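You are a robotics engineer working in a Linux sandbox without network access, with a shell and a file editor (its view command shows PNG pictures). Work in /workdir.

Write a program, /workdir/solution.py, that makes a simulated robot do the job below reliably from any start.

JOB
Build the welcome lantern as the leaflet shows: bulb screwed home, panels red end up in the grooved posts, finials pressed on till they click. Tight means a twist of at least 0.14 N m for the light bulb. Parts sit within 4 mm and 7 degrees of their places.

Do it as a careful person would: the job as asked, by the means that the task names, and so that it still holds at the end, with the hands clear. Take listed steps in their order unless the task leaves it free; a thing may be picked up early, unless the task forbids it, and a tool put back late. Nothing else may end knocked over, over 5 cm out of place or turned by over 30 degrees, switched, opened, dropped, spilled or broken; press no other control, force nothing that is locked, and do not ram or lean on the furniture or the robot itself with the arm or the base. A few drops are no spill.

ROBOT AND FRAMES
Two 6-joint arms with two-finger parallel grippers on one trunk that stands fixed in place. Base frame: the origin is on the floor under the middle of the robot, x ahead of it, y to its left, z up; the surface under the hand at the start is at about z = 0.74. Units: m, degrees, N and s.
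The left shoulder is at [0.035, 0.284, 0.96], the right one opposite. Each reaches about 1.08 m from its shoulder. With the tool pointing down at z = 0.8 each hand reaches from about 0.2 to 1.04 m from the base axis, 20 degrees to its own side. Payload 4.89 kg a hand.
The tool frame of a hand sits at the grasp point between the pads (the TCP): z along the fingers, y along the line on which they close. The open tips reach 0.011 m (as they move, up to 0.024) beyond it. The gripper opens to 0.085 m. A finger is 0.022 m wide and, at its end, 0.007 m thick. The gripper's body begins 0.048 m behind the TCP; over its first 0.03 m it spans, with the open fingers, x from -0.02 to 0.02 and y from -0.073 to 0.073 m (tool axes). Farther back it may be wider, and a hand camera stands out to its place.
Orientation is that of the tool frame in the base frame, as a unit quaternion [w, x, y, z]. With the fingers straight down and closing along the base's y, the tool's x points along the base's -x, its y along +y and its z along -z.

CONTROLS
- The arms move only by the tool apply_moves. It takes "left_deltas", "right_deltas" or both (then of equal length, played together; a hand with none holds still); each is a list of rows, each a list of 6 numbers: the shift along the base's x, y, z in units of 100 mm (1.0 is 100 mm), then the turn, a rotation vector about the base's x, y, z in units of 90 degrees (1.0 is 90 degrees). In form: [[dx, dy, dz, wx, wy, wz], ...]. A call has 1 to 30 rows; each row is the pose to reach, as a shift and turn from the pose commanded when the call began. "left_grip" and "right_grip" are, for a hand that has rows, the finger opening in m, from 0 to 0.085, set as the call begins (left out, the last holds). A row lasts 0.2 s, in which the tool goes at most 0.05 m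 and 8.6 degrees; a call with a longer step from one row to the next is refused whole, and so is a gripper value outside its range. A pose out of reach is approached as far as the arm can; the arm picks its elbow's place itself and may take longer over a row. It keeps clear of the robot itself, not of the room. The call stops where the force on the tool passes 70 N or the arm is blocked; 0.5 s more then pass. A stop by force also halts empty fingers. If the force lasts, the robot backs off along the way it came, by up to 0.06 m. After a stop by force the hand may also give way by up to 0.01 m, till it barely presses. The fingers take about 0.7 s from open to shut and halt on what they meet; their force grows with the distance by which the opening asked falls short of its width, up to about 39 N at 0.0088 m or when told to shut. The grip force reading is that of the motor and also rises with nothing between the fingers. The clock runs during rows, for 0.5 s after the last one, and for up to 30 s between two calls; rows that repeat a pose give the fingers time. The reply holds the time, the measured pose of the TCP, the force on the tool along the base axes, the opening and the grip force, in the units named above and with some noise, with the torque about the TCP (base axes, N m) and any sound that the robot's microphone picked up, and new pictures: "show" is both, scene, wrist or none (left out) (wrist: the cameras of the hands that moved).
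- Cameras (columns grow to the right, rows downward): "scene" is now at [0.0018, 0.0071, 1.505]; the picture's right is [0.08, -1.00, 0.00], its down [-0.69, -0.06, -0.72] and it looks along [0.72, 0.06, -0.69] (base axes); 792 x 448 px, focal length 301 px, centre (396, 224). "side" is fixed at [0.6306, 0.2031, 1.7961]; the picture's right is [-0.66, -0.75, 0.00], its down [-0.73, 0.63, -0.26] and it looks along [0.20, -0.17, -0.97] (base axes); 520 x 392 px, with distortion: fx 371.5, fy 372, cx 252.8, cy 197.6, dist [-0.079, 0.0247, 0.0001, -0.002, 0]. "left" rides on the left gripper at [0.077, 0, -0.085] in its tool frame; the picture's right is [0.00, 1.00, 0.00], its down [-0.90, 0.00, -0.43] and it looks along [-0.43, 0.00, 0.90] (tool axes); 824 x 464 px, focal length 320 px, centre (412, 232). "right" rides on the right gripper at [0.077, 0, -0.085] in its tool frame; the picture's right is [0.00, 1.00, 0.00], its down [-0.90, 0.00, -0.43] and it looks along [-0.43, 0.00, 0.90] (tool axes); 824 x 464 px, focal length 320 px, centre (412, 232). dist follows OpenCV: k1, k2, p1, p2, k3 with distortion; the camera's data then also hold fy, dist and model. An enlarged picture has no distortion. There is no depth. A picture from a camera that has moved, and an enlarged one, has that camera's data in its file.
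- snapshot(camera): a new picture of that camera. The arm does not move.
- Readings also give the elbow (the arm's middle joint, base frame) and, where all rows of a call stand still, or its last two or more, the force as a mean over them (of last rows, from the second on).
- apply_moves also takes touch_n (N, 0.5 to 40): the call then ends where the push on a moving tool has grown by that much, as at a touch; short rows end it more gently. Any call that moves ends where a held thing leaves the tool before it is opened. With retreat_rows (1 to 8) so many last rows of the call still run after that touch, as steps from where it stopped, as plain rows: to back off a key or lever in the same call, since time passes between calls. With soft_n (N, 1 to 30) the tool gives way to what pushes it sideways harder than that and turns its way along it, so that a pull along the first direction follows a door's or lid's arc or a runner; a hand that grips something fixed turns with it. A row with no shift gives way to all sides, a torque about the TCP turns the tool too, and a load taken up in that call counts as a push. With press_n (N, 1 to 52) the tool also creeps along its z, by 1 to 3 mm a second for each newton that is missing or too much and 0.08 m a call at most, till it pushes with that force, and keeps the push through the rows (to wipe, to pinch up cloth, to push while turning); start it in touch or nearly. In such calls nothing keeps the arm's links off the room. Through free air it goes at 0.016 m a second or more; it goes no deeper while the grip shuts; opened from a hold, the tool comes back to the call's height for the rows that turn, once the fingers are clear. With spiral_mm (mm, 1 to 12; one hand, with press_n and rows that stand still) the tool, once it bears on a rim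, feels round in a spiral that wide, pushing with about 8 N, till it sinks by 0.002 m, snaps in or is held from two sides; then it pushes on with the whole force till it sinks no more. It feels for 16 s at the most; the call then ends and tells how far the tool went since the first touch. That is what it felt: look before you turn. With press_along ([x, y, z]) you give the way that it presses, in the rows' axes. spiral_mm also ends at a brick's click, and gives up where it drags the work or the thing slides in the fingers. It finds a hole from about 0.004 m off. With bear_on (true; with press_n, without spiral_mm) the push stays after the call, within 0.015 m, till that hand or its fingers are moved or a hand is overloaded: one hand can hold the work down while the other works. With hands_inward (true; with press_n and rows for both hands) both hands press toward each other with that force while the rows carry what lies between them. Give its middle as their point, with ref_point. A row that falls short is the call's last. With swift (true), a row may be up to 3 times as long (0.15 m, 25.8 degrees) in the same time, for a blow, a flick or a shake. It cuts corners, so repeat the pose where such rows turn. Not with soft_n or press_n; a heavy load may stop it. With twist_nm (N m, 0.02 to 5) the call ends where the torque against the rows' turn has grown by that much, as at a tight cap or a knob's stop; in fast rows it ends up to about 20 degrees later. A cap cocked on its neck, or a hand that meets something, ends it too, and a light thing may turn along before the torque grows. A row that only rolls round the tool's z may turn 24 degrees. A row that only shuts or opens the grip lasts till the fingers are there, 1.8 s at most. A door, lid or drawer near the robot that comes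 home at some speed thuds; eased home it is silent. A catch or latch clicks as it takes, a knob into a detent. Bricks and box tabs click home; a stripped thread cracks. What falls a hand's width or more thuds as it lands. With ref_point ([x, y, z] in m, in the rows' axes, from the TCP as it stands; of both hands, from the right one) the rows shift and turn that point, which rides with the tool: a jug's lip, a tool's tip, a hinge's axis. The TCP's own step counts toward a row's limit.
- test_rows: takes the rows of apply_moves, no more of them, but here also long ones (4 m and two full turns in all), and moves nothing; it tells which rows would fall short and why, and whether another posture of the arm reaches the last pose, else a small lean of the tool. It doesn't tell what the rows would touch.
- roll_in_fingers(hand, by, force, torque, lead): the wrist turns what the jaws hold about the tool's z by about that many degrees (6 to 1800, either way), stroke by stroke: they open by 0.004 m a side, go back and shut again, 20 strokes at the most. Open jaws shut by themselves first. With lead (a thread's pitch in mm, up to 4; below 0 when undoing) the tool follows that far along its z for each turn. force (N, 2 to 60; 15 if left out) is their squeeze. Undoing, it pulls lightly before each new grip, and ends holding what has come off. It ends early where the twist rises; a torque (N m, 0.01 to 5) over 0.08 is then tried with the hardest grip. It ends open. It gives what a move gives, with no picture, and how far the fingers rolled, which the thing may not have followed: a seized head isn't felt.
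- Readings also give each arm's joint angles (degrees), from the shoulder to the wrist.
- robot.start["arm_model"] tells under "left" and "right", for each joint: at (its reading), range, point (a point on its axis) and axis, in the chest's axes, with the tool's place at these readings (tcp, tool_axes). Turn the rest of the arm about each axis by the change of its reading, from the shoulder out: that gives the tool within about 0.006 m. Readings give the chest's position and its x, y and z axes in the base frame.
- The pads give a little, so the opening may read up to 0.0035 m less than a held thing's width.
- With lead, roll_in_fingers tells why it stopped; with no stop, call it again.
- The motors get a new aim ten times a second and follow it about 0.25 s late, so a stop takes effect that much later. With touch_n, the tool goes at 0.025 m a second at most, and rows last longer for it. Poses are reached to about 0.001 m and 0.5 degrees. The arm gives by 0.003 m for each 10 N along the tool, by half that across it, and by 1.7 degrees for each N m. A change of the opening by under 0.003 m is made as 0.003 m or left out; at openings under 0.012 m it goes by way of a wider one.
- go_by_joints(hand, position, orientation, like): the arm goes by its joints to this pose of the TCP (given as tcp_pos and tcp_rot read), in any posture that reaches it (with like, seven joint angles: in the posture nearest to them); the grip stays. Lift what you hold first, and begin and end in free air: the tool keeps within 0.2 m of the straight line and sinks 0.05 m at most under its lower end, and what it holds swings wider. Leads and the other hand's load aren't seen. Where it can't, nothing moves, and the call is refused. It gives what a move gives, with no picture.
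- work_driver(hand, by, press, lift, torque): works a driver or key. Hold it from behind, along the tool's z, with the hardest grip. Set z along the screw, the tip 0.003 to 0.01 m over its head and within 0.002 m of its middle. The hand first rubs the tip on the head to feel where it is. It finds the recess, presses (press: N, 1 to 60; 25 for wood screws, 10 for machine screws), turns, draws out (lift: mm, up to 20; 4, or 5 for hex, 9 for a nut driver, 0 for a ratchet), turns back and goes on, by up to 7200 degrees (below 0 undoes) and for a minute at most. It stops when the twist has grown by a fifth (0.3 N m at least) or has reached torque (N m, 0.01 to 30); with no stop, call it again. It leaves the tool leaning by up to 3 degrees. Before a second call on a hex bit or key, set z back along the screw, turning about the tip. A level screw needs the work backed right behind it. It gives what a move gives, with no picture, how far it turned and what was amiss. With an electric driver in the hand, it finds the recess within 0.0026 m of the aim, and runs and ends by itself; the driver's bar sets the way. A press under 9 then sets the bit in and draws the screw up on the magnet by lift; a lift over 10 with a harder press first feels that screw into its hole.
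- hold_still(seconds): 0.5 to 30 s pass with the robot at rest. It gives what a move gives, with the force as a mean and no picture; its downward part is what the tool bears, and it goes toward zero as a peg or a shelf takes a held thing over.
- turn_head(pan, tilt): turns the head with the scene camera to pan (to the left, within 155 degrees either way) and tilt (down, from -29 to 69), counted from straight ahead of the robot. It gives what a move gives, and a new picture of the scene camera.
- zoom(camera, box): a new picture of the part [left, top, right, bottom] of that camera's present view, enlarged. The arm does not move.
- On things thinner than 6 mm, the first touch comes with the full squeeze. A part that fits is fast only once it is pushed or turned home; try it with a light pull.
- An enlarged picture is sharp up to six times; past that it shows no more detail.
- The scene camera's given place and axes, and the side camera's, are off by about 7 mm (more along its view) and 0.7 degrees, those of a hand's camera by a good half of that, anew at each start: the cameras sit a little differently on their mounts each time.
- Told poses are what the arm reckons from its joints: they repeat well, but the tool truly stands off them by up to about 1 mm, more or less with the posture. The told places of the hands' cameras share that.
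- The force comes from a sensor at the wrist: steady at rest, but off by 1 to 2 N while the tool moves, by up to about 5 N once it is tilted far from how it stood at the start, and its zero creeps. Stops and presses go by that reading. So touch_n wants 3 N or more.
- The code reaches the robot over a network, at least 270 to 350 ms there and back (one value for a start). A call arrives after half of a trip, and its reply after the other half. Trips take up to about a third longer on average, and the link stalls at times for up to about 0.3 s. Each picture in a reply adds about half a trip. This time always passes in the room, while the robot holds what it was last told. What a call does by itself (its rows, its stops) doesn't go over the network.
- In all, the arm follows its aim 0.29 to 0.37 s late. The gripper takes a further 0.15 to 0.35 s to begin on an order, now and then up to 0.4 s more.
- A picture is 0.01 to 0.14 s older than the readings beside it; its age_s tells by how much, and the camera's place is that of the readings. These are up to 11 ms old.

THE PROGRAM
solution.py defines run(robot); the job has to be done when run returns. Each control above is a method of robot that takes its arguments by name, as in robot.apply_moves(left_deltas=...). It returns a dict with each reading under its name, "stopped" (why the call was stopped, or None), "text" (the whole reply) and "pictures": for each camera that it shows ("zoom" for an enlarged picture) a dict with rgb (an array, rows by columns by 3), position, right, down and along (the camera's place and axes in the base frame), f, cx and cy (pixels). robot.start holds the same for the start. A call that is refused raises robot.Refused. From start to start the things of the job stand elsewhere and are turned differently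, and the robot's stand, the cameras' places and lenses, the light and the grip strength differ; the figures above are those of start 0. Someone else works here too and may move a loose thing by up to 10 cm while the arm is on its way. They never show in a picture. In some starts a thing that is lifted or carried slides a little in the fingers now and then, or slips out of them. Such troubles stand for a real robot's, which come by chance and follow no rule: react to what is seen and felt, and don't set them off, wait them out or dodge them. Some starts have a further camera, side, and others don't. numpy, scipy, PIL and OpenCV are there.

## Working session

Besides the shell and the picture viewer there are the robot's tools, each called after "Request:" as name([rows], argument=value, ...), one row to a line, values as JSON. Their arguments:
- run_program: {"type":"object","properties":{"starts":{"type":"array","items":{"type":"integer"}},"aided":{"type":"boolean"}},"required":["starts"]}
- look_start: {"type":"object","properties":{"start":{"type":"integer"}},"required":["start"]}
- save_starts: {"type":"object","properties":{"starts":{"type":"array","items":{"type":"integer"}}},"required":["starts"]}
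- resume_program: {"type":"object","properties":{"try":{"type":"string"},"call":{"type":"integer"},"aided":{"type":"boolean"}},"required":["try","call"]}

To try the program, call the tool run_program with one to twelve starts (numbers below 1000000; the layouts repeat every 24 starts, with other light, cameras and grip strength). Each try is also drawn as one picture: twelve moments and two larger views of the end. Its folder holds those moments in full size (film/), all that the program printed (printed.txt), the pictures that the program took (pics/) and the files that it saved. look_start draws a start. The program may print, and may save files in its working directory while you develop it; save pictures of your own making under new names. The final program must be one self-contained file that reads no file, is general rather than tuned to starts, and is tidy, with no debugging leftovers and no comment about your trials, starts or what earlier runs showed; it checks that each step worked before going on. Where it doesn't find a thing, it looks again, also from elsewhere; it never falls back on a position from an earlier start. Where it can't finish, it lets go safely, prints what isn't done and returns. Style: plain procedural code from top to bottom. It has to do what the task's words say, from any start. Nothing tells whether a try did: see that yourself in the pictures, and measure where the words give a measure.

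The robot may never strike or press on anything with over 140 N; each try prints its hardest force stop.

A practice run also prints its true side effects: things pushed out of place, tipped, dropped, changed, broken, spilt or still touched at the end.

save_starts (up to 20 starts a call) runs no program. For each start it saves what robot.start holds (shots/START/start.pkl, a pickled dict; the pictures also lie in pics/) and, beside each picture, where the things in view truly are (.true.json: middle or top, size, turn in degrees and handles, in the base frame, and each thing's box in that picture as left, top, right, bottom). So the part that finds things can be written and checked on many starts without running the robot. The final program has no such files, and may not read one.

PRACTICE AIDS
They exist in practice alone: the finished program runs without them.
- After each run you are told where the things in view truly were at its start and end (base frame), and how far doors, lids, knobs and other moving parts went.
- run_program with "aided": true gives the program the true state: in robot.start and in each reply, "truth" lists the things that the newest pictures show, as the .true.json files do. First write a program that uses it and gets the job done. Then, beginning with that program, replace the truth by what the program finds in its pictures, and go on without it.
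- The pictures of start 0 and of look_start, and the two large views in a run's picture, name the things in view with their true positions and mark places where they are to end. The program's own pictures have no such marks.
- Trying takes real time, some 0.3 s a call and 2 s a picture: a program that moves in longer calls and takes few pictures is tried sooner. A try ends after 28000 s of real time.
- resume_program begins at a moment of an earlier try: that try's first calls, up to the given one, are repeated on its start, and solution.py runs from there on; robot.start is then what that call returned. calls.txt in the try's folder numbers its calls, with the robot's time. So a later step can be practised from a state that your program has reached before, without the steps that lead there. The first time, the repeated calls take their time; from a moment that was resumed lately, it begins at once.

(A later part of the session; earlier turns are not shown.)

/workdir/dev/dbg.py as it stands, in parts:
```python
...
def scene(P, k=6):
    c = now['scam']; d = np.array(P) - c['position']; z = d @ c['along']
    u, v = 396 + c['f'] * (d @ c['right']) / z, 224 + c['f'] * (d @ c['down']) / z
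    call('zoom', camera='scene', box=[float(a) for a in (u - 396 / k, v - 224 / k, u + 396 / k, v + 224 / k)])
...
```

```bash
cd /workdir && cat dev/p3_looking.py && cat dev/dbg.py dev/e15.py dev/e16.py
```

```text
# ---------------------------------------------------------------- looking at one thing

UPRIGHT = np.eye(4)
STEEP, SLANTED = ((-13, 0), (10, 0)), ((25, 0), (38, 0))
# How each kind rests on the table, at heading zero; the usual way comes first (the frame lies on a spacer).
RESTING = {
    "base": [shift(z=0.03)],
    "ring": [UPRIGHT, shift(-0.007, 0, 0.026) @ turn(Y, 90)],
    "bulb": [shift(z=height) @ turn(Y, a) for height, a in ((0.0205, 72), (0.02, 80), (0.0205, 100), (-0.0075, 180))],
    "post": [shift(0.065, 0, 0.01) @ turn(Y, 90)],
    "panel": [shift(0.064, 0, 0.002) @ turn(Y, 90) @ turn(Z, 90)],
    "frame": [shift(z=0.022), shift(z=0.008)],
    "finial": [shift(-0.012, 0, 0.0083) @ turn(Y, 84), UPRIGHT],
    "post rack": [UPRIGHT],
    "panel rack": [UPRIGHT],
    "leaflet": [turn(Y, 29)],
}
# Parts that may roll every way between the pads, and the height on their axis at which they are held.
BELLY = {"bulb": 0, "finial": 0.0142}


def extent(name, T):
    return bulk_balls(name, T)[:, :3]


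def middle(name, T):
    return apply(T, BULK[kind_of(name)][0][0])


def viewpoints(hand, point, distance, slants):
    """The hand's camera in all free places from which it faces the point; slants are (tilt, roll) of the tool."""
    for far in (distance, 1.3 * distance, 1.7 * distance):
        back = shift(0.233 * far - 0.077, 0, 0.085 - 0.972 * far)
        poses = np.array([at(point, pointing(yaw, tilt)) @ turn(Z, roll) @ back
                          for tilt, roll in slants for yaw in range(-170, 180, 20)])
        poses = poses[within_reach(posture(hand, poses), ARM_SPAN - 0.01)]
        if len(poses):
            poses = poses[clearance(hand, posture(hand, poses), 0.085) > 0.03]
        if len(poses) > 2:
            break
    if not len(poses):
        raise Trouble("there is no place to look from")
    return [camera_at(hand, T) for T in poses]


def in_sight(camera, name, T):
    """The share of the part's outline that the camera would see."""
    return len(outline(camera, name, T, 40)[0]) / 40


def look_from_elsewhere(hand, name, T, views, slants=STEEP + SLANTED, margin=0.015):
    """A picture of the part from the viewpoint close at hand that adds most to the views taken so far."""
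    point, points = middle(name, T), extent(name, T)
    faces = {"post": [0, 1], "panel": [1]}.get(kind_of(name))

    def merit(camera):
        sight = unit(camera["told"][:3, 3] - point)
        change = [min(np.linalg.norm(sight - unit(v["told"][:3, 3] - point)), 0.6)
                  + min(apart(camera["tool"], v["tool"])[1], 90) / 250 for v in views]
        sides = min(*abs(sight @ T[:3, faces]), 0.5) if faces and views else 0
        return (min(change, default=3 * sight[2]) + 2 * sides + in_sight(camera, name, T)
                - apart(camera["tool"], tool(hand))[1] / 600)

    cameras = viewpoints(hand, point, 0.2 + np.ptp(points, axis=0).max() / 2, slants)
    travel(hand, max(cameras, key=merit)["tool"], 0.085)
    return take_picture(hand, points, margin)


def calibrate(hand):
    """Finds how the hand's camera really sits on its mount, from pictures of the base at differing slants."""
    park(OTHER[hand])
    views, B = [], things["base"]
    for slant in ((0, 0), (35, 0), (30, 90), (35, 180), (30, -90), (20, 0)):
        try:
            view = look_from_elsewhere(hand, "base", B, views, [slant], 0.02)
        except Trouble:
            continue
        sight = unit(B[:3, 3] - view["pose"][:3, 3])
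        guesses = [shift(*sight * d) @ turn_about(B, a) for a in (0, -3, 3, -6, 6) for d in np.arange(-0.024, 0.025, 0.006)]
        view["base"], share = best_fit("base", guesses, [view], UPRIGHT, (0.02, 0.02, 0.02, 1, 1, 8), (X, Y), 0.025)
        log('  cal view', hand, round(share, 2)) #D
        if share > 0.6:
            views.append(view)
    if len(views) < 4:
        raise Trouble("the base is not where it was seen")

    def posed(values):
        error = nudge(values[:6])
        return ({"base": turn_about(shift(*values[6:8]) @ B, values[8])},
                [dict(view, pose=view["told"] @ error) for view in views])

    spread = np.array([0.008] * 3 + [0.4] * 3 + [0.02, 0.02, 5])

    def misses(x):
        poses, cameras = posed(x * spread)
        return np.concatenate([x] + [(project(camera, extent("base", poses["base"])[::9])
                                      - project(view, extent("base", view["base"])[::9])).ravel()
                                     for camera, view in zip(cameras, views)])

    first = least_squares(misses, np.zeros(9), loss="soft_l1").x * spread
    values, shares = adjust(["base"], views, lambda v: posed(first + v), spread / 3, (5, 3, 3))
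    log('calibrated', hand, len(views), (first + values).round(4).tolist(), shares) #D
    if shares["base"] < 0.65:
        raise Trouble("the pictures of the base do not agree")
    mount_error[hand] = nudge((first + values)[:6])
    things.update(posed(first + values)[0])


def turn_about(T, degrees, point=None):
    """T, turned about the upright through the point (its own origin if none is given)."""
    point = T[:3, 3] if point is None else point
    return shift(*point) @ turn(Z, degrees) @ shift(*-point) @ T


def lookalikes(name, T, askew=False):
    """Poses that colours hardly tell from T: a panel's lean, an upturned bulb, a post's ends and, with askew, its roll."""
    kind = kind_of(name)
    if kind == "panel" and lean(T) < 9:
        return [at(T[:3, 3], turn(Z, heading(T[:3, 0])) @ turn(X, a)) for a in (0, -2.7, 2.7, -5.4, 5.4)]
    if kind == "bulb":
        return [T, shift(*T[:2, 3], TABLE) @ RESTING[kind][-1]]
    if kind != "post":
        return [T]
    ends = [UPRIGHT] if lean(T) < 10 else [UPRIGHT, shift(z=-0.065) @ turn(X, 180) @ shift(z=0.065)]
    return [T @ U @ turn(Z, a) for U in ends for a in range(0, 90, 18 if askew else 90)]


def groove_marks(view, name, T):
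    """For each of the post's four sides, how much darker its middle is than its flanks; nan where it is not seen."""
    marks = np.full(4, np.nan)
    view = dict(view, around=dict(view["around"], **{name: T}))
    for side in range(4):
        S = T @ turn(Z, 90 * side)
        rows = np.array([[apply(S, (0.01, y, z)) for z in np.linspace(-0.105, -0.008, 16)]
                         for y in (-0.0063, 0.0063, -0.0018, -0.0006, 0.0006, 0.0018)])
        pixels = project(view, rows)
        seen = ((pixels > 2) & (pixels < view["size"] - 2)).all((0, 2))
        seen &= ~hidden(view, rows.reshape(-1, 3)).reshape(6, -1).any(0)
        sight = unit(view["pose"][:3, 3] - rows[0, 8]) @ S[:3, :3]
        if sight[0] > max(0.2, 0.5 * abs(sight[1])) and seen.sum() > 3:
            tones = np.log(sample(view["tone"], pixels).sum(2)[:, seen])
            marks[side] = np.median(tones[:2].min(0) - tones[2:], axis=1).max()
    return marks


def read_grooves(name, T, views):
    """The post's pose, turned so that its x and y axes point out of the grooves; and whether that is clear."""
    marks = np.array([groove_marks(view, name, T) for view in views])
    said = np.nan_to_num(np.clip((marks - 0.17) / 0.14, -1, 1)).sum(0)
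    x, y = said[0] - said[2], said[1] - said[3]
    log('      grooves', marks.round(2).tolist(), round(x, 2), round(y, 2)) #D
    return T @ turn(Z, heading(np.where([x < 0, y < 0], -1, 1)) - 45), min(abs(x), abs(y)) > 0.6


def examine(name, views):
    """Measures a loose part anew from all of these views. Tells whether they leave no doubt about its pose."""
    kind, T = kind_of(name), things[name]
    guesses = [turn_about(U, a, middle(name, T)) for U in lookalikes(name, T) for a in (0, -5, 5)]
    if kind in ("finial", "bulb") and len(views) < 3:
        guesses += [turn_about(T, a, middle(name, T)) for a in range(12, 360, 12)]
        spot = shift(*middle(name, T)[:2], TABLE)
        guesses += [spot @ turn(Z, a) @ R for R in RESTING[kind] for a in range(0, 360 if round(lean(R)) % 180 else 1, 12)]
    starts = likely_poses(name, guesses, views, (X, Y), 0.012, 5)
    T, share = max((refine(name, U, views, UPRIGHT, (0.004, 0.004, 0, 0, 0, 6), (12, 7, 4, 3, 3)) for U in starts),
                   key=lambda fit: fit[1])
    sure = len(views) > 1
    if sure:
        tried = [(T, (5, 3, 3))] + [(U, (16, 11, 7, 5, 3, 3)) for U in starts[:3]]
        U, better = max((refine(name, U, views, UPRIGHT, [0.004] * 3 + [12] * 3, radii) for U, radii in tried),
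                        key=lambda fit: fit[1])
        T = U if better > share + 0.04 else T
        if kind == "post":
            T, sure = read_grooves(name, T, views)
        share = refine(name, T, views[-1:], UPRIGHT, [0.0005] * 3 + [0] * 3, (4, 3))[1]
    note('examine ' + name, views[-1]['hand'], views[-1], [(name, T)], share) #D
    if share < (0.5 if sure else 0.25):
        doubted.append((name, things.pop(name)))
        raise Trouble(f"the {kind} is not where it was seen")
    things[name] = T
    return sure


def inspect(hand, name):
    """Looks at a loose part from above and from aside, and at a post till its grooves are clear."""
    park(OTHER[hand])
    views = []
    for _ in range(4):
        views.append(look_from_elsewhere(hand, name, things[name], views))
        if examine(name, views):
            return views
    raise Trouble("the grooves of a post cannot be made out")


def watch(hand):
    """Brings the other hand's camera to where it sees the held part, as far as may be along the line of the grip."""
    name, grip = held[hand]
    T = tool(hand) @ grip
    point = (middle(name, T) + things["base"][:3, 3] + 0.05 * Z) / 2

    def merit(camera):
        sight = unit(camera["told"][:3, 3] - middle(name, T))
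        squarely = min(abs(sight @ tool(hand)[:3, 1]), 0.4 if kind_of(name) in ("finial", "ring") else 0.7)
        return (squarely + 1.5 * in_sight(camera, name, T) + 0.7 * in_sight(camera, "base", things["base"])
                - 0.1 * strain(OTHER[hand], camera["tool"])[0] - apart(camera["tool"], tool(OTHER[hand]))[1] / 900)

    cameras = viewpoints(OTHER[hand], point, 0.37, ((32, 0), (44, 0), (56, 0)))
    with contextlib.suppress(InTheWay):
        travel(OTHER[hand], max(cameras, key=merit)["tool"], 0.085)


def fit_base(view, span=0.005):
    B = things["base"]
    return best_fit("base", [turn_about(B, a) for a in (0, -1.5, 1.5)], [view], UPRIGHT,
                    (0.003, 0.003, 0.001, 0, 0, 2), (X, Y), span, 2)


def onto_pin(B, finial, views):
    """The lantern's pose, shifted by as much as the pin under the held finial stands off its place."""
    place = min((B @ poses[0] for poses in PLACES["finial"]), key=lambda T: apart(T, finial)[0])
    views = [dict(view, around={"finial": finial, "frame": B @ mounted["frame"][1]}) for view in views]
    pin, share = best_fit("pin", [place], views, UPRIGHT, (0.0015, 0.0015, 0.0003, 0, 0, 0), (X, Y), 0.002, 1)
    log('    pin', (difference(place, pin)[0] * 1000).round(1), round(share, 2)); now['pin'] = pin #D
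    return shift(*difference(place, pin)[0][:2]) @ B if share > 0.4 else B


def fit_held(hand, views):
    """From pictures of the held part and of the lantern by both cameras: the poses of both, and how well they fit."""
    name, grip = held[hand]
    F = tool(hand)
    (theirs, their_share), (own, own_share) = fit_base(views[2]), fit_base(views[3])
    offset = own[:3, 3] - theirs[:3, 3]
    if min(their_share, own_share) < 0.5 or np.linalg.norm(offset) > 0.004:
        own, offset = own if own_share > their_share else theirs, np.zeros(3)
    B = at(own[:3, 3] * [1, 1, 0] + things["base"][2, 3] * Z, own)

    def cameras(change):
        return [dict(view, pose=shift(*(offset + change) * (view["hand"] != hand)) @ view["pose"],
                     around=dict(view["around"], base=B)) for view in views]

    pivot = F @ shift(z=0.012)
    seats_in_hand, spread = [grip], [0.003, 0.0005, 0.003, 0.5, 3, 0.7]
    if kind_of(name) in BELLY:
        belly, sideways = shift(z=BELLY[kind_of(name)]), unit(np.cross(grip[1, :3], Z))
        seats_in_hand = [grip @ belly @ turn(sideways, a) @ inv(belly) for a in (0, -5, 5, -10, 10, -15, 15)]
        spread = [0.003, 0.001, 0.003, 3, 3, 3]
    if kind_of(name) in ("post", "panel"):
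        seats_in_hand = [inv(F) @ shift(z=-slid) @ F @ grip for slid in (0, 0.015, 0.03)]
    guesses = [pivot @ turn(Y, a) @ inv(pivot) @ F @ G for a in sorted(range(-36, 37, 3), key=abs) for G in seats_in_hand]
    found, _ = best_fit(name, guesses, cameras(0)[:2], F, spread, (F[:3, 0], F[:3, 2]), 0.009, 3 + len(guesses) // 40)

    def posed(values):
        return ({"base": turn_about(shift(*values[6:8]) @ B, values[8]),
                 name: pivot @ nudge(values[:6]) @ inv(pivot) @ found}, cameras(values[9:]))

    values, shares = adjust(["base", name], views, posed, spread + [0.001, 0.001, 1] + [0.0008] * 3, (5, 3, 3))
    poses, cameras = posed(values)
    now['fit'] = (cameras, (offset + values[9:]) * 1000, own_share, their_share) #D
    if kind_of(name) == "finial":
        poses["base"] = onto_pin(poses["base"], poses[name], cameras[:2])
    return poses, shares


def measure_held(hand):
    """Measures, with both hands' cameras, how the part sits in the fingers and where the lantern stands."""
    name, grip = held[hand]
    lantern = np.vstack([extent(part, things[part]) for part in ["base", *mounted]])
    views = [take_picture(h, points) for points in (extent(name, tool(hand) @ grip), lantern) for h in (OTHER[hand], hand)]
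    poses, shares = fit_held(hand, views)
    for camera in now['fit'][0][1:]: show(dict(camera, around=dict(camera['around'], **poses)), poses.items(), 'held ' + name) #D
    note('held ' + name, OTHER[hand], now['fit'][0][0], [(n, poses[n]) for n in (name, 'base')], shares[name]) #D
    d, w = difference(grip, inv(tool(hand)) @ poses[name]); log('    in-hand', (d * 1000).round(1), w.round(1), 'base', (difference(things['base'], poses['base'])[0] * 1000).round(1)[:2], 'cam', now['fit'][1].round(1), 'share %.2f' % shares['base']) #D
    if shares["base"] < 0.45:
        raise Trouble("the base is not where it was seen")
    place_base(poses["base"])
    if shares[name] > 0.45:
        held[hand] = (name, inv(tool(hand)) @ poses[name])


# ---- development only
import pickle, time
def log(*a):
    with open('log.txt', 'a') as f: print(*a, file=f)
def rep(h, tag=''):
    log(tag, 't', now['t'], 'pos', now[h + '_tcp_pos'], 'F', now[h + '_force'], 'T', now[h + '_torque'], 'w', now[h + '_width'], 'gf', now[h + '_grip_force'], [l for l in now['text'].split('\n') if not l.startswith(('left_', 'right_', 't:', 'chest', 'head', 'left joints', 'right joints'))])
def truth(name):
    return [(t['centre'], t['yaw'], t['tilt']) for t in now.get('truth', []) if name in t['name']]
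def begin(robot):
    now['robot'] = robot; now.update(robot.start)
def keep(name, reply):
    for k, p in reply['pictures'].items():
        q = dict(p); q['rgb'] = cv2.imencode('.png', p['rgb'])[1]
        pickle.dump(dict(q, truth=reply.get('truth')), open(f'{name}_{k}.pkl', 'wb'))
def overlay(view, items):
    im = np.clip(view['rgb'][..., ::-1], 0, 255).astype(np.uint8).copy()
    for name, T in items:
        pts, _ = outline(view, name, T)
        for u in project(view, apply(T, pts)):
            cv2.circle(im, tuple(int(a) for a in np.round((u - 0.5) * 16)), 18, (0, 255, 0), -1, cv2.LINE_AA, 4)
    return im
def fmt(T):
    return '(%.3f %.3f %.3f) yaw %.0f lean %.0f>%.0f' % (*T[:3, 3], heading(T[:3, 0]), lean(T), heading(T[:3, 2]))
def keepview(view, tag):
    now['nv'] = now.get('nv', 0) + 1
    v = {k: x for k, x in view.items() if k not in ('tone', 'rgb') and isinstance(k, str)}
    v['jpg'] = cv2.imencode('.png', view['rgb'].astype(np.uint8))[1]; v['truth'] = now.get('truth'); v['held'] = dict(held)
    pickle.dump(v, open('v%03d_%s.pkl' % (now['nv'], tag.replace(' ', '')), 'wb'))
def show(view, items, tag):
    keepview(view, tag)
    cv2.imwrite('o%03d_%s.jpg' % (now['nv'], tag.replace(' ', '')), overlay(view, items))
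def scene(P, k=6):
    c = now['scam']; d = np.array(P) - c['position']; z = d @ c['along']
    u, v = 396 + c['f'] * (d @ c['right']) / z, 224 + c['f'] * (d @ c['down']) / z
    call('zoom', camera='scene', box=[float(a) for a in (u - 396 / k, v - 224 / k, u + 396 / k, v + 224 / k)])
K0 = {'left': [0, -.0013, .003, -.0033, -.0019, -.0039], 'right': [-.0002, -.00302, -.00622, .00132, .00065, .00348]}
def cal0():
    for h, k in K0.items(): mount_error[h] = nudge(np.r_[k[:3], -np.degrees(k[3:])])
def nearest_truth(name, T, views=None):
    c = [t for t in (sum((v.get('truth') or [] for v in views), []) if views else now.get('truth') or []) if t['name'].endswith(kind_of(name))]
    if not c: return ''
    m = apply(T, {'post': (0, 0, -.064), 'bulb': (0, 0, -.0145), 'base': (0, 0, -.002)}.get(kind_of(name), BULK[kind_of(name)][0][0]))
    t = min(c, key=lambda t: np.linalg.norm(np.array(t['centre']) - m))
    return 'err %s yaw %s tilt %s' % (((m - t['centre']) * 1000).round().astype(int), int(t['yaw']), t['tilt'])
def note(tag, hand, view, items, share):
    view = dict(view, around=dict(view['around'], **dict(items)))
    show(view, items, tag)
    log('%3d t%4.0f' % (now['nv'], now['t']), tag, hand, fmt(items[0][1]) if items else '', 'share %.2f' % share, nearest_truth(*items[0]) if items else '')
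RESUME = None
def save_state(tag):
    pickle.dump(dict(things=things, mounted=mounted, held=held, mount_error=mount_error, done=done, t=now['t'],
                     now={k: now[k] for k in ('table', 'table top', 'turn', 'taken from', 'held width', 't grip', 'base was') if k in now}), open(f'state_{tag}.pkl', 'wb'))
def load_state(robot, path):
    begin(robot); s = pickle.load(open(path, 'rb'))
    for k in ('things', 'mounted', 'held', 'mount_error'): globals()[k].update(s[k])
    now.update(s['now']); done.update(s['done']); place_base(things['base'])
_call, _come_clear = call, come_clear
def call(control, **a):
    reply = _call(control, **a); now['ncall'] = now.get('ncall', 0) + 1; return reply
def come_clear():
    _come_clear(); call('hold_still', seconds=0.5); save_state(now['ncall']); log('STATE', now['ncall'], now['t'])
def true_pose(kind):
    return [(np.round(t['centre'], 4).tolist(), t['yaw'], t['tilt']) for t in now.get('truth', []) if t['name'].endswith(kind)]
# practice: the fingers are opened on purpose somewhere in a carry
DROP = {'panel': 0.3, 'post': 0.3, 'frame': 0.3, 'bulb': 0.3, 'ring': 0.3, 'finial': 0.5}
_play, _pick_up = play, pick_up
def pick_up(hand, name, grip):
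    rng = now.setdefault('rng', np.random.default_rng(int(now['robot'].start['left_tcp_pos'][0] * 1e4) + int(now['robot'].start['right_tcp_pos'][1] * -1e4)))
    first = name not in now.setdefault('had', set()); now['had'].add(name)
    now['doom'] = int(rng.integers(6, 36)) if first and rng.random() < DROP.get(kind_of(name), 0) else None
    _pick_up(hand, name, grip)
def play(hand, poses, grip=None, **options):
    k = now.get('doom')
    if hand not in held or k is None or 'touch_n' in options or len(poses) < 4:
        if 'touch_n' in options and hand in held: now['doom'] = None
        return _play(hand, poses, grip, **options)
    if k >= len(poses) - 1:
        now['doom'] = max(k - len(poses), 1); return _play(hand, poses, grip, **options)
    _play(hand, poses[:k], grip); now['doom'] = None
    name, g = held.pop(hand); log('DROPPED', name, 'at', fmt(tool(hand) @ g))
    _play(hand, poses[k:k + 4], opening(hand) + 0.012)
    raise Trouble(f'the {kind_of(name)} was dropped for practice')
# resume from one of these states (picked by the robot's time) and stop when the next kind comes up
STATES = ['031_start128/state_705']
_run, _next_step = run, next_step
def run(robot):
    global RESUME
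    RESUME = min((f'/workdir/runs/{s}.pkl' for s in STATES), key=lambda p: abs(pickle.load(open(p, 'rb'))['t'] - robot.start['t']))
    log('RESUME', RESUME, robot.start['t']); _run(robot)
def next_step(last):
    kind = now.setdefault('until', now.get('turn')); step = _next_step(last)
    return step if now.get('turn') == kind else None
```

```bash
cd /workdir && grep -n -B25 -A12 "thud" runs/037_start45/log.txt | tail -70 | cut -c1-220; ls runs/037_start45 | tail -30 | tr '\n' ' '
```

```text
225-===== panel 1 1077.1
226-100 t1088 examine panel 1 right (0.915 -0.147 0.873) yaw 10 lean 3>-80 share 0.85 err [0 0 0] yaw 10 tilt 2
227-101 t1093 examine panel 1 right (0.915 -0.148 0.873) yaw 10 lean 3>-80 share 0.90 err [ 0 -1  0] yaw 10 tilt 2
228-102 t1097 examine panel 1 right (0.915 -0.148 0.873) yaw 10 lean 3>-80 share 0.86 err [ 0 -1  0] yaw 10 tilt 2
229-   grip panel 1 right (0.914 -0.148 0.875) yaw 10 lean 8>-150 [0.0001 0.0022]
230-   closed on panel 1 0.0043 28.4 [-0.5 -1.   1.4] off [0.0002 0.0001 0.0001]
231-106 t1121 held panel 1 left (0.700 -0.055 1.054) yaw -11 lean 0>19 share 0.81 err [0 0 0] yaw -11 tilt 0
232-    in-hand [-0.4  0.  -0.1] [-0.  -0.1 -0.3] base [-0.7  1. ] cam [-0.8  0.2  0.8] share 0.81
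233-   lowered panel 1 left 0.0005 [-0.5 -1.6  1.3] side [0.2 0.1 0.5]
234-107 t1144 seated panel 1 left (0.700 -0.052 0.898) yaw -11 lean 0>99 share 0.94 err [1 1 0] yaw -11 tilt 0
235-108 t1144 seated panel 1 right (0.699 -0.054 0.898) yaw -11 lean 0>78 share 0.78 err [0 0 0] yaw -11 tilt 0
236-===== panel 2 1144.3
237-109 t1155 examine panel 2 right (0.923 -0.197 0.873) yaw 10 lean 3>-80 share 0.87 err [0 0 0] yaw 10 tilt 3
238-110 t1159 examine panel 2 right (0.924 -0.197 0.873) yaw 10 lean 3>-80 share 0.90 err [0 0 0] yaw 10 tilt 3
239-111 t1164 examine panel 2 right (0.924 -0.197 0.873) yaw 10 lean 3>-80 share 0.87 err [0 0 0] yaw 10 tilt 3
240-   grip panel 2 right (0.922 -0.197 0.875) yaw 10 lean 8>-150 [0.0002 0.0091]
241-   closed on panel 2 0.0043 28.6 [-0.3 -1.1  1.2] off [-0.0004  0.0001 -0.0002]
242-DROPPED panel 2 at (0.754 0.067 1.084) yaw -12 lean 0>117
243:      > apply_moves 1184.0 None ['heard: thud']
244-TROUBLE panel 2 the panel was dropped for practice
245-STATE 445 1195.1
246-===== search 1195.1
247-  still there? base (0.709 0.000 0.770) yaw -101 lean 0>0 0.72
248-  still there? frame (0.705 0.302 0.762) yaw 174 lean 0>0 0.72
249-  still there? panel rack (0.927 -0.215 0.740) yaw 10 lean 0>0 0.8
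250-  still there? post rack (0.936 0.313 0.740) yaw 167 lean 0>0 0.83
251-    cand panel 2 (0.742 0.224 0.767) yaw -8 lean 79>81 merit 0.85 share 0.78 0 err [0 0 2] yaw -9 tilt 80
252-    cand panel 2 (0.742 0.224 0.764) yaw 172 lean 82>82 merit 0.80 share 0.75 0 err [0 0 2] yaw -9 tilt 80
253-    cand panel 2 (0.744 0.226 0.742) yaw 171 lean 90>81 merit 0.77 share 0.56 0 err [  1   1 -11] yaw -9 tilt 80
254-    cand panel 2 (0.732 0.223 0.775) yaw -20 lean 91>68 merit 0.68 share 0.38 0 err [-23   1  23] yaw -9 tilt 80
255-    cand panel 2 (0.721 0.144 0.844) yaw -37 lean 2>-162 merit 0.55 share 0.40 0 err [ -9 -17  28] yaw -9 tilt 80
--
267-  still there? base (0.710 -0.000 0.770) yaw -101 lean 0>0 0.72
268-  still there? frame (0.706 0.302 0.762) yaw 174 lean 0>0 0.82
269-  still there? panel rack (0.927 -0.215 0.740) yaw 10 lean 0>0 0.76
270-  still there? post rack (0.936 0.313 0.740) yaw 167 lean 0>0 0.83
271-    cand panel 2 (0.765 0.216 0.742) yaw 170 lean 90>80 merit 0.87 share 0.84 0 err [0 1 0] yaw -10 tilt 90
272-    cand panel 2 (0.765 0.216 0.744) yaw 170 lean 90>80 merit 0.84 share 0.85 0 err [0 0 1] yaw -10 tilt 90
273-    cand panel 2 (0.732 0.229 0.782) yaw 135 lean 97>80 merit 0.63 share 0.55 0 err [-33  14  47] yaw -10 tilt 90
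274-    cand panel 2 (0.743 0.123 0.846) yaw -67 lean 1>168 merit 0.53 share 0.41 0 err [-10 -29  40] yaw -10 tilt 90
275-    cand panel 2 (0.764 0.018 0.835) yaw -119 lean 108>-43 merit 0.50 share 0.41 0 err [ 21 113  21] yaw -11 tilt 0
276-    cand panel 2 (0.759 0.167 0.742) yaw -5 lean 90>-95 merit 0.49 share 0.43 0 err [11 78  0] yaw -10 tilt 90
277-  found panel 2 (0.765 0.216 0.742) yaw 170 lean 90>80 score 1.71 err [0 1 0] yaw -10 tilt 90
278-  found finial 1 (0.810 -0.097 0.748) yaw 49 lean 84>49 merit 0.85 err [2 1 1] yaw 33 tilt 84
279-  found finial 2 (0.703 -0.172 0.748) yaw 89 lean 84>89 merit 0.82 err [0 2 1] yaw 83 tilt 84
280-  found finial 3 (0.809 0.430 0.748) yaw 164 lean 84>164 merit 0.82 err [-1  0  1] yaw 67 tilt 81
281-  found finial 4 (0.759 -0.333 0.748) yaw -5 lean 84>-5 merit 0.82 err [3 2 1] yaw -3 tilt 84
282-===== panel 2 1327.1
283-126 t1348 examine panel 2 left (0.765 0.216 0.742) yaw 170 lean 90>80 share 0.96 err [0 0 0] yaw -10 tilt 90
284-127 t1352 examine panel 2 left (0.765 0.216 0.742) yaw 170 lean 90>80 share 0.85 err [1 1 1] yaw -10 tilt 90
285-   stroke left [76.894, 0.209, 0.14] 5 of 19 [150.0, 0.186, 0.14] [0.6 1.2 3.8]
286-128 t1371 dragged left (0.686 0.190 0.742) yaw -130 lean 90>140 share 0.90 err [0 0 0] yaw 49 tilt 90
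287-   stroke left [136.246, 0.19, 0.138] 5 of 14 [165.0, 0.126, 0.15] [1.3 0.  4. ]
288-129 t1386 dragged left (0.612 0.176 0.742) yaw -106 lean 90>164 share 0.88 err [1 0 0] yaw 74 tilt 90
289-   stroke right [160.628, 0.129, 0.151] 5 of 9 [-180.0, 0.066, 0.15] [ 1.4 -0.7  4.4]
290-130 t1414 dragged right (0.554 0.160 0.742) yaw -95 lean 90>175 share 0.90 err [0 0 0] yaw 85 tilt 90
291-   stroke left [171.68, 0.073, 0.151] 5 of 5 [-180.0, 0.026, 0.16] [0.9 0.3 4.5]
292:      > apply_moves 1438.9 None ['heard: thud, thud, thud']
293-131 t1439 dragged left (0.520 0.180 0.742) yaw -89 lean 90>-179 share 0.23 err [-115  236  -92] yaw -11 tilt 0
294-TROUBLE panel 2 the panel did not follow the fingers
295-STATE 520 1449.3
296-===== search 1449.3
297-  still there? base (0.710 -0.000 0.770) yaw -101 lean 0>0 0.72
298-  still there? frame (0.706 0.301 0.762) yaw 174 lean 0>0 0.78
299-  still there? panel rack (0.927 -0.215 0.740) yaw 10 lean 0>0 0.79
300-  still there? post rack (0.936 0.313 0.740) yaw 167 lean 0>0 0.83
301-    cand panel 2 (0.769 0.021 0.784) yaw -163 lean 119>-45 merit 0.33 share 0.41 0 err [ 30 114 -19] yaw -11 tilt 0
302-    cand panel 2 (0.677 0.034 0.742) yaw -102 lean 89>168 merit 0.30 share 0.55 0 err [ 40  74 -94] yaw -11 tilt 0
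303-    cand panel 2 (0.744 0.020 0.794) yaw 116 lean 89>26 merit 0.30 share 0.35 0 err [-13  45 -41] yaw -11 tilt 0
304-    cand panel 2 (0.649 0.012 0.898) yaw -101 lean 5>-11 merit 0.30 share 0.52 0 err [-56  67   0] yaw -11 tilt 0
v293_survey.pkl v294_survey.pkl v295_survey.pkl v296_survey.pkl v297_survey.pkl v298_survey.pkl v299_survey.pkl v300_survey.pkl v301_survey.pkl v302_survey.pkl v303_survey.pkl v304_survey.pkl v305_survey.pkl v306_survey.pkl v307_survey.pkl v308_survey.pkl v309_survey.pkl v310_survey.pkl v311_survey.pkl v312_survey.pkl v313_survey.pkl v314_survey.pkl v315_survey.pkl v316_survey.pkl v317_survey.pkl v318_survey.pkl v319_survey.pkl v320_survey.pkl v321_survey.pkl v322_survey.pkl 
```

```bash
cd /workdir && cat dev/mo.py; python3 dev/mo.py 037_start45 128 129 130 131; grep -n "table" runs/037_start45/log.txt | head; grep -n "table" dev/p2_vision.py dev/p4_finding.py; grep -n "14[23][0-9]\.[0-9]" runs/037_start45/calls.txt | cut -c1-200
```

```text
import sys, cv2, glob, numpy as np
run=sys.argv[1]; ks=list(map(int,sys.argv[2:]))
ims=[cv2.resize(cv2.imread(sorted(glob.glob(f'/workdir/runs/{run}/o{k:03d}_*.jpg'))[0]),(660,372)) for k in ks]
if len(ims)%2: ims.append(ims[0]*0)
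cv2.imwrite('/tmp/m.png',np.vstack([np.hstack(ims[i:i+2]) for i in range(0,len(ims),2)]))
dev/p2_vision.py:165:    """Which points lie behind the table top, the gripper, the known things, or the named part at T."""
dev/p4_finding.py:46:# Places of the left tool from which its camera sees the table: x, y, z, yaw, tilt, roll. The right ones mirror them.
dev/p4_finding.py:65:    """Adds maps of the parts' colours to a view. They are judged against the colour of the table."""
dev/p4_finding.py:79:        "table": rise(g, -0.4, -0.25) * rise(-abs(redness), -0.06, -0.04) * rise(-abs(yellowness), -0.06, -0.04),
dev/p4_finding.py:113:    """Sets aside what the view shows beyond the table's edges."""
dev/p4_finding.py:115:    on_table = sample(now["table top"], (spots - PLAN[0, 0])[..., 1::-1] / 0.004 + 0.5, cv2.BORDER_CONSTANT) > 0.5
dev/p4_finding.py:116:    claim(view, (~on_table).astype(np.uint8), "wood pine brass white")
dev/p4_finding.py:158:    """The points over the table, at one of these heights, where a colour of this kind is densest."""
dev/p4_finding.py:161:    density = [(evidence(ballots, PLAN + h * Z) - 0.25) * now["table top"] for h in heights]
dev/p4_finding.py:189:        return np.minimum(distance_to_things(points), distance_to_table(points))
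dev/p4_finding.py:214:    """Likely poses of a thing, best first, as (pose, merit, whether it rests otherwise than in a seat or on the table)."""
dev/p4_finding.py:255:def find_table(views):
dev/p4_finding.py:256:    """Finds the table's top and the line of its front edge."""
dev/p4_finding.py:257:    top = (evidence(votes(views, "table"), PLAN) > 0.4).astype(np.uint8)
dev/p4_finding.py:263:    now["table"] = shift(x - 0.002, 0, TABLE) @ turn(Z, -np.degrees(np.arctan(slope)))
dev/p4_finding.py:265:    now["table top"] = cv2.fillConvexPoly(np.zeros(top.shape, np.float32), hull, 1)
dev/p4_finding.py:277:        find_table(views)
dev/p4_finding.py:311:            now["table top"] *= (local[..., 0] < 0) | (abs(local[..., 1]) > 0.26)
dev/p4_finding.py:315:    """Pictures of the whole table from both hands; when it is done again, from somewhat other places."""
510:510 1422.1 s apply_moves
511:511 1427.0 s apply_moves
512:512 1430.1 s apply_moves
513:513 1431.6 s apply_moves
514:514 1435.7 s apply_moves
515:515 1438.9 s apply_moves
516:516 1439.2 s zoom
517:517 1439.9 s zoom
```

View /tmp/m.png

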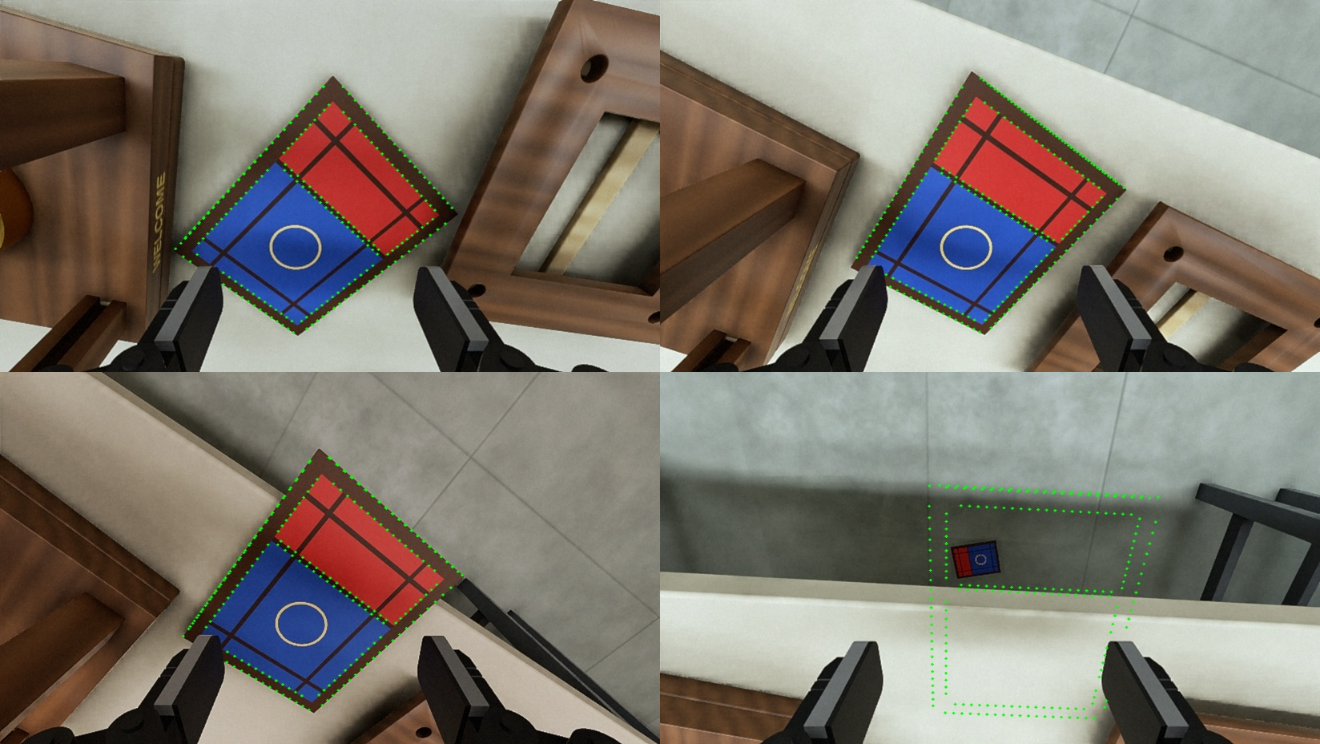

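```bash
cd /workdir && sed -n 40,135p dev/p4_finding.py; sed -n 250,326p dev/p4_finding.py; cat dev/t26.py
```

```text
}
# The colours that each kind shows somewhere.
OWN_COLOURS = {"base": "wood", "frame": "wood", "post": "wood pine", "panel": "wood red blue silk", "ring": "brass pine",
               "finial": "brass pine", "bulb": "white", "post rack": "wood pine", "panel rack": "wood pine",
               "spacer": "wood pine", "leaflet": "wood pine brass white red blue silk"}
PLAN = np.stack(np.meshgrid(np.arange(0.46, 1.25, 0.004), np.arange(-0.8, 0.8, 0.004), [TABLE], indexing="ij"), -1)[:, :, 0]
# Places of the left tool from which its camera sees the table: x, y, z, yaw, tilt, roll. The right ones mirror them.
LOOKOUTS = [(0.7, 0.42, 1.15, 0, 0, 0), (0.92, 0.26, 1.09, -10, 22, 140), (0.72, 0.1, 1.15, 0, 0, 0)]
LARGE_THINGS = ["base", "frame", "panel rack", "post rack"]
NAMES = ["leaflet", *LARGE_THINGS, "ring"] + [
    f"{kind} {k}" for kind in ("panel", "post", "finial") for k in (1, 2, 3, 4)] + ["bulb"]
chance = np.random.default_rng(1)


def robot_mask(view):
    mask = np.ones(view["rgb"].shape[:2], np.float32)
    depths = apply(inv(view["pose"]), view["robot"][:, :3])
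    for pixel, depth, radius in zip(project(view, view["robot"][:, :3]), depths, view["robot"][:, 3]):
        if depth[2] > radius + 0.02:
            size = view["f"] * (radius + 0.003) * np.linalg.norm(depth) / depth[2] ** 2
            cv2.circle(mask, tuple(int(v) for v in pixel), int(size), 0, -1)
    return mask


def sort_colours(view):
    """Adds maps of the parts' colours to a view. They are judged against the colour of the table."""
    view["free"] = robot_mask(view)
    view["claimed"] = {}
    logs = np.log(view["tone"] ** 2 + 8)
    pixels = project(view, PLAN[38:135:2, 60:340:2])
    bare = sample(logs, pixels)[sample(view["free"], pixels, cv2.BORDER_CONSTANT) > 0.99]
    r, g, b = (logs - np.median(bare[bare[:, 1] >= np.percentile(bare[:, 1], 35)], 0)).transpose(2, 0, 1)
    redness, yellowness = r - g, g - b
    red, blue = rise(redness, 0.5, 0.8), rise(-yellowness, 0.15, 0.35)
    plain = rise(g, -0.35, -0.2) * rise(yellowness, -0.05, -0.02) * rise(-yellowness, -0.1, -0.06) * view["free"]
    sums = cv2.blur(cv2.blur(np.dstack([g * plain, yellowness * plain, plain]), (51, 51)), (51, 51))
    smooth = cv2.GaussianBlur(yellowness, (0, 0), 1.5)
    brighter, whiter = g - sums[..., 0] / (sums[..., 2] + 0.01), sums[..., 1] / (sums[..., 2] + 0.01) - smooth
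    view["colours"] = {
        "table": rise(g, -0.4, -0.25) * rise(-abs(redness), -0.06, -0.04) * rise(-abs(yellowness), -0.06, -0.04),
        "wood": rise(redness, 0.08, 0.14) * rise(-g, 0.2, 0.35) * rise(1.6 * redness - yellowness, -0.05, 0.03) * (1 - red),
        "pine": rise(yellowness, 0.07, 0.13) * rise(g, -0.7, -0.45) * rise(yellowness - redness, -0.02, 0.04),
        "brass": rise(yellowness - 1.4 * np.maximum(redness, 0), 0.04, 0.16),
        "paper": rise(-smooth, 0.012, 0.04) * rise(g, -0.2, -0.05),
        "white": rise(whiter, 0.01, 0.03) * rise(brighter, -0.12, 0.02),
        "red": red, "blue": blue, "silk": np.maximum(np.maximum(red, blue), rise(-g, 1.3, 1.8)),
    }
    view["colours"] = {colour: image * view["free"] for colour, image in view["colours"].items()}
    return view


def cover(view, faces):
    """A mask of where these faces lie in the view."""
    mask = np.zeros(view["free"].shape, np.uint8)
    for face in np.clip(project(view, faces), -5000, 5000).round().astype(np.int32):
        cv2.fillConvexPoly(mask, face, 1)
    return mask


def claim(view, mask, colours):
    """Notes that a part of the view shows something known, which accounts for these colours."""
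    view["free"] = view["free"] * (1 - mask)
    view["claimed"].update({colour: mask | view["claimed"].get(colour, 0) for colour in colours.split()})


def blank_out(views, name, T):
    kind = kind_of(name)
    for view in views:
        mask = cover(view, apply(T, (BARE_BASE if kind == "base" else SHAPES[kind])["faces"]))
        claim(view, cv2.dilate(mask, np.ones((5, 5), np.uint8)), OWN_COLOURS[kind])


def blank_out_room(view):
    """Sets aside what the view shows beyond the table's edges."""
    spots = onto_level(view, np.indices(view["free"].shape)[::-1].transpose(1, 2, 0), TABLE)
    on_table = sample(now["table top"], (spots - PLAN[0, 0])[..., 1::-1] / 0.004 + 0.5, cv2.BORDER_CONSTANT) > 0.5
    claim(view, (~on_table).astype(np.uint8), "wood pine brass white")


def votes(views, colour):
    """For each view, where it shows the colour unaccounted for, and where it has a say at all."""
    ballots = []
    for view in views:
        image = view["colours"][colour]
        before = rise(image, 0.75, 1) * (1 - view["free"]) * (1 - view["claimed"].get(colour, 0))
        ballots.append((view, np.dstack([image * view["free"] + before, view["free"] + before])))
    return ballots


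def evidence(ballots, points):
    """How clearly the views show a colour at these points."""
    total = sum(sample(image, project(view, points), cv2.BORDER_CONSTANT) for view, image in ballots)
    return (total[..., 0] + 0.15) / (total[..., 1] + 0.6)


def likeness(kind, views):
            break
    log('  found', name, fmt(best[1]), 'score %.2f' % best[0], nearest_truth(name, best[1], views)) #D
    return best[1]


def find_table(views):
    """Finds the table's top and the line of its front edge."""
    top = (evidence(votes(views, "table"), PLAN) > 0.4).astype(np.uint8)
    labels, stats = cv2.connectedComponentsWithStats(cv2.morphologyEx(top, cv2.MORPH_OPEN, np.ones((3, 3))))[1:3]
    top = labels == 1 + stats[1:, cv2.CC_STAT_AREA].argmax()
    front = PLAN[top.argmax(0), np.arange(top.shape[1])][75:325]
    x, slope = least_squares(lambda v: v[0] + v[1] * front[:, 1] - front[:, 0], [np.median(front[:, 0]), 0],
                             loss="cauchy", f_scale=0.004).x
    now["table"] = shift(x - 0.002, 0, TABLE) @ turn(Z, -np.degrees(np.arctan(slope)))
    hull = cv2.convexHull(np.argwhere(top)[:, ::-1].astype(np.int32))
    now["table top"] = cv2.fillConvexPoly(np.zeros(top.shape, np.float32), hull, 1)


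def enter(views, name, T):
    things[name] = T
    blank_out(views, name, T)


def sorted_views(views):
    """Copies of the views with their colours sorted, and with all that is known blanked out."""
    views = [sort_colours(dict(view, pose=view["told"] @ mount_error[view["hand"]])) for view in views]
    if "leaflet" not in things:
        find_table(views)
    else:
        for view in views:
            blank_out_room(view)
    for name, T in things.items():
        blank_out(views, name, T)
    return views


def locate(views, names, anyhow=()):
    """Finds in the views those of the named things that are not known. Those named in anyhow may lie in any way."""
    views = sorted_views(views)
    for name in names:
        if name in things:
            continue
        kind = kind_of(name)
        T = find(name, views, name in anyhow)
        if T is None and kind not in PLACES:
            raise Trouble(f"the {kind} is not to be seen")
        if T is None:
            continue
        if kind.endswith("rack") and not mounted:
            things[name], part = T, kind_of(name[:-4])
            poses = np.array(seats(part))
            for k, index in enumerate(np.argsort(-likeness(part, views)(poses))[:4]):
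                enter(views, f"{part} {k + 1}", poses[index])
                log('  seat', part, fmt(poses[index]), nearest_truth(part, poses[index], views)) #D
        enter(views, name, T)
        if kind == "frame" and "spacer" not in things:
            poses = at((*T[:2, 3], TABLE), T) @ QUARTERS[:2]
            log('  spacer', likeness('spacer', views)(poses).round(2)) #D
            enter(views, "spacer", poses[likeness("spacer", views)(poses).argmax()])
        if kind == "leaflet":
            local = apply(inv(T), PLAN)
            now["table top"] *= (local[..., 0] < 0) | (abs(local[..., 1]) > 0.26)


def look_round(again):
    """Pictures of the whole table from both hands; when it is done again, from somewhat other places."""
    views = []
    for hand, side in SIDE.items():
        park(OTHER[hand])
        for x, y, z, yaw, tilt, roll in LOOKOUTS:
            spot = np.array([x, y * side, z]) + again * chance.uniform((-0.05, -0.06, -0.03), (0, 0.06, 0))
            travel(hand, at(spot, pointing(yaw * side, tilt) @ turn(Z, roll * side)), 0.085)
            views.append(take_picture(hand))
            keepview(views[-1], 'survey') #D
            views[-1]['truth'] = now.get('truth') #D
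        park(hand)
    return views
exec(open('/workdir/dev/off.py').read())
for run in sys.argv[1:]:
    vs=[loadview(f) for f in sorted(glob.glob(f'/workdir/runs/{run}/v*survey.pkl'))][:6]
    later=[loadview(f) for f in sorted(glob.glob(f'/workdir/runs/{run}/v*.pkl'))[6:40]]
    for v in later: mount_error[v['hand']]=inv(v['told'])@v['pose']
    things.clear(); L=[]
    def log(*a): L.append(' '.join(map(str,a)))
    locate(vs,NAMES)
    print(run,[l for l in L if 'spacer' in l],len(things),[l.split('merit')[-1].strip() for l in L if 'found' in l and 'merit' in l],flush=True)
```

```bash
cd /workdir && cat dev/off.py; cat dev/par.sh; ls runs | tr '\n' ' '; python3 - <<'E'
import pickle,glob,json
f=sorted(glob.glob('/workdir/shots/*/pics/*scene.true.json'))[:1]
print(f)
for t in json.load(open(f[0])): print(t['name'], end=' | ')
E
```

```text
import sys, json, glob, os; sys.path.insert(0,'/workdir')
from tools import montage
for _f in sorted(glob.glob('/workdir/dev/p[0-9]_*.py'))+['/workdir/dev/dbg.py']:
    exec(compile(open(_f).read(), _f, 'exec'))
def settool(hand, T, width=.085):
    q = Rotation.from_matrix(T[:3,:3]).as_quat(); now[hand+'_tcp_pos']=T[:3,3]; now[hand+'_tcp_rot']=[q[3],*q[:3]]; now[hand+'_width']=width
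now['table']=shift(0.45,0,TABLE)
for _h in SIDE: settool(_h, parked(_h))
def fake(hand, p, width=0.085):
    axes = np.array([p["right"], p["down"], p["along"]], float).T
    C = shift(*p['position']); C[:3,:3]=Rotation.from_matrix(axes).as_matrix()
    T = C @ inv(HAND_CAMERA); q = Rotation.from_matrix(T[:3,:3]).as_quat()
    now[hand+'_tcp_pos']=T[:3,3]; now[hand+'_tcp_rot']=[q[3],*q[:3]]; now[hand+'_width']=width
    return view_of(hand, p)
def loadpng(hand, f, width=0.085):
    p=json.load(open(f[:-4]+'.json')); p['rgb']=cv2.imread(f)[...,::-1].copy(); return fake(hand,p,width)
def loadpkl(hand, f, width=0.085):
    p=pickle.load(open(f,'rb'))
    if p['rgb'].ndim<3: p['rgb']=cv2.imdecode(p['rgb'],1)
    v=fake(hand,p,p.get('opening',width)); v['truth']=p.get('truth'); return v
def loadview(f):
    v=pickle.load(open(f,'rb')); rgb=cv2.imdecode(v['jpg'],1).astype(np.float32)
    v['rgb']=rgb; v['tone']=np.sqrt(cv2.GaussianBlur(rgb,(0,0),0.8)); return v

def log(*a): print(*a)
def survey_data(s, run='017'):
    vs=[loadview(f) for f in sorted(glob.glob(f'/workdir/runs/{run}_start{s}/v*survey.pkl'))][:6]
    seen=[]
    for t in sum((v['truth'] for v in vs), []):
        if not any(q['name']==t['name'] and np.linalg.norm(np.subtract(q['centre'],t['centre']))<.01 for q in seen): seen.append(t)
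    return vs, seen
def plan_picture(extra=(), out='/tmp/plan.png'):
    im=np.full((520,1000,3),255,np.uint8); px=lambda P:(np.c_[500-P[:,1]*800,520-(P[:,0]-.5)*800]).astype(np.int32)
    cv2.polylines(im,[px(apply(now['table'],[(0,-1,0),(0,1,0)]))],False,(0,0,0),1)
    for n,T in list(things.items())+list(extra):
        for m,h in BULK[kind_of(n)]:
            P=apply(T,lattice(*[(a-b,a+b) for a,b in zip(m,h)])); cv2.polylines(im,[cv2.convexHull(px(P))],True,(200,0,0) if n in things and T is things[n] else (0,0,255),1)
    cv2.imwrite(out,im); return im
#!/bin/bash
# usage: dev/par.sh script.py args...  (splits args over two processes)
s=$1; shift; a=(); b=(); i=0
for x in "$@"; do if (( i % 2 )); then b+=($x); else a+=($x); fi; i=$((i+1)); done
export OMP_NUM_THREADS=1
python3 $s "${a[@]}" > /tmp/a.txt 2>&1 & python3 $s "${b[@]}" > /tmp/b.txt 2>&1; wait; cat /tmp/a.txt /tmp/b.txt
002_start0 003_start0 004_start0 005_start0 006_start24 006_start25 006_start26 006_start27 006_start28 006_start29 007_start0 008_start0 009_start0 010_start0 011_start0 012_start0 013_start0 014_start0 014_start1 015_start0 015_start1 016_start1 017_start24 017_start25 017_start26 017_start27 017_start28 017_start29 017_start30 017_start31 017_start32 017_start33 017_start34 017_start35 018_start1 018_start2 018_start3 018_start4 019_start48 019_start49 019_start50 019_start51 019_start52 019_start53 019_start54 019_start55 019_start56 019_start57 019_start58 019_start59 020_start1 020_start2 020_start3 021_start3 022_start3 023_start3 024_start72 024_start73 024_start74 024_start75 024_start76 024_start77 024_start78 024_start79 024_start80 024_start81 024_start82 024_start83 025_start100 025_start101 025_start102 025_start103 025_start104 025_start105 025_start106 025_start107 025_start96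 025_start97 025_start98 025_start99 026_start76 027_start72 028_start105 029_start79 030_start79 031_start120 031_start121 031_start122 031_start123 031_start124 031_start125 031_start126 031_start127 031_start128 031_start129 031_start130 031_start131 032_start128 033_start144 033_start145 033_start146 033_start147 033_start148 033_start149 033_start150 033_start151 033_start152 033_start153 033_start154 033_start155 034_start149 035_start149 036_start12 036_start13 036_start14 036_start15 036_start16 036_start17 036_start18 036_start19 036_start20 036_start21 036_start22 036_start23 037_start36 037_start37 037_start38 037_start39 037_start40 037_start41 037_start42 037_start43 037_start44 037_start45 037_start46 037_start47 ['/workdir/shots/0/pics/000_scene.true.json']Traceback (most recent call last):
  File "<stdin>", line 4, in <module>
TypeError: string indices must be integers, not 'str'
```

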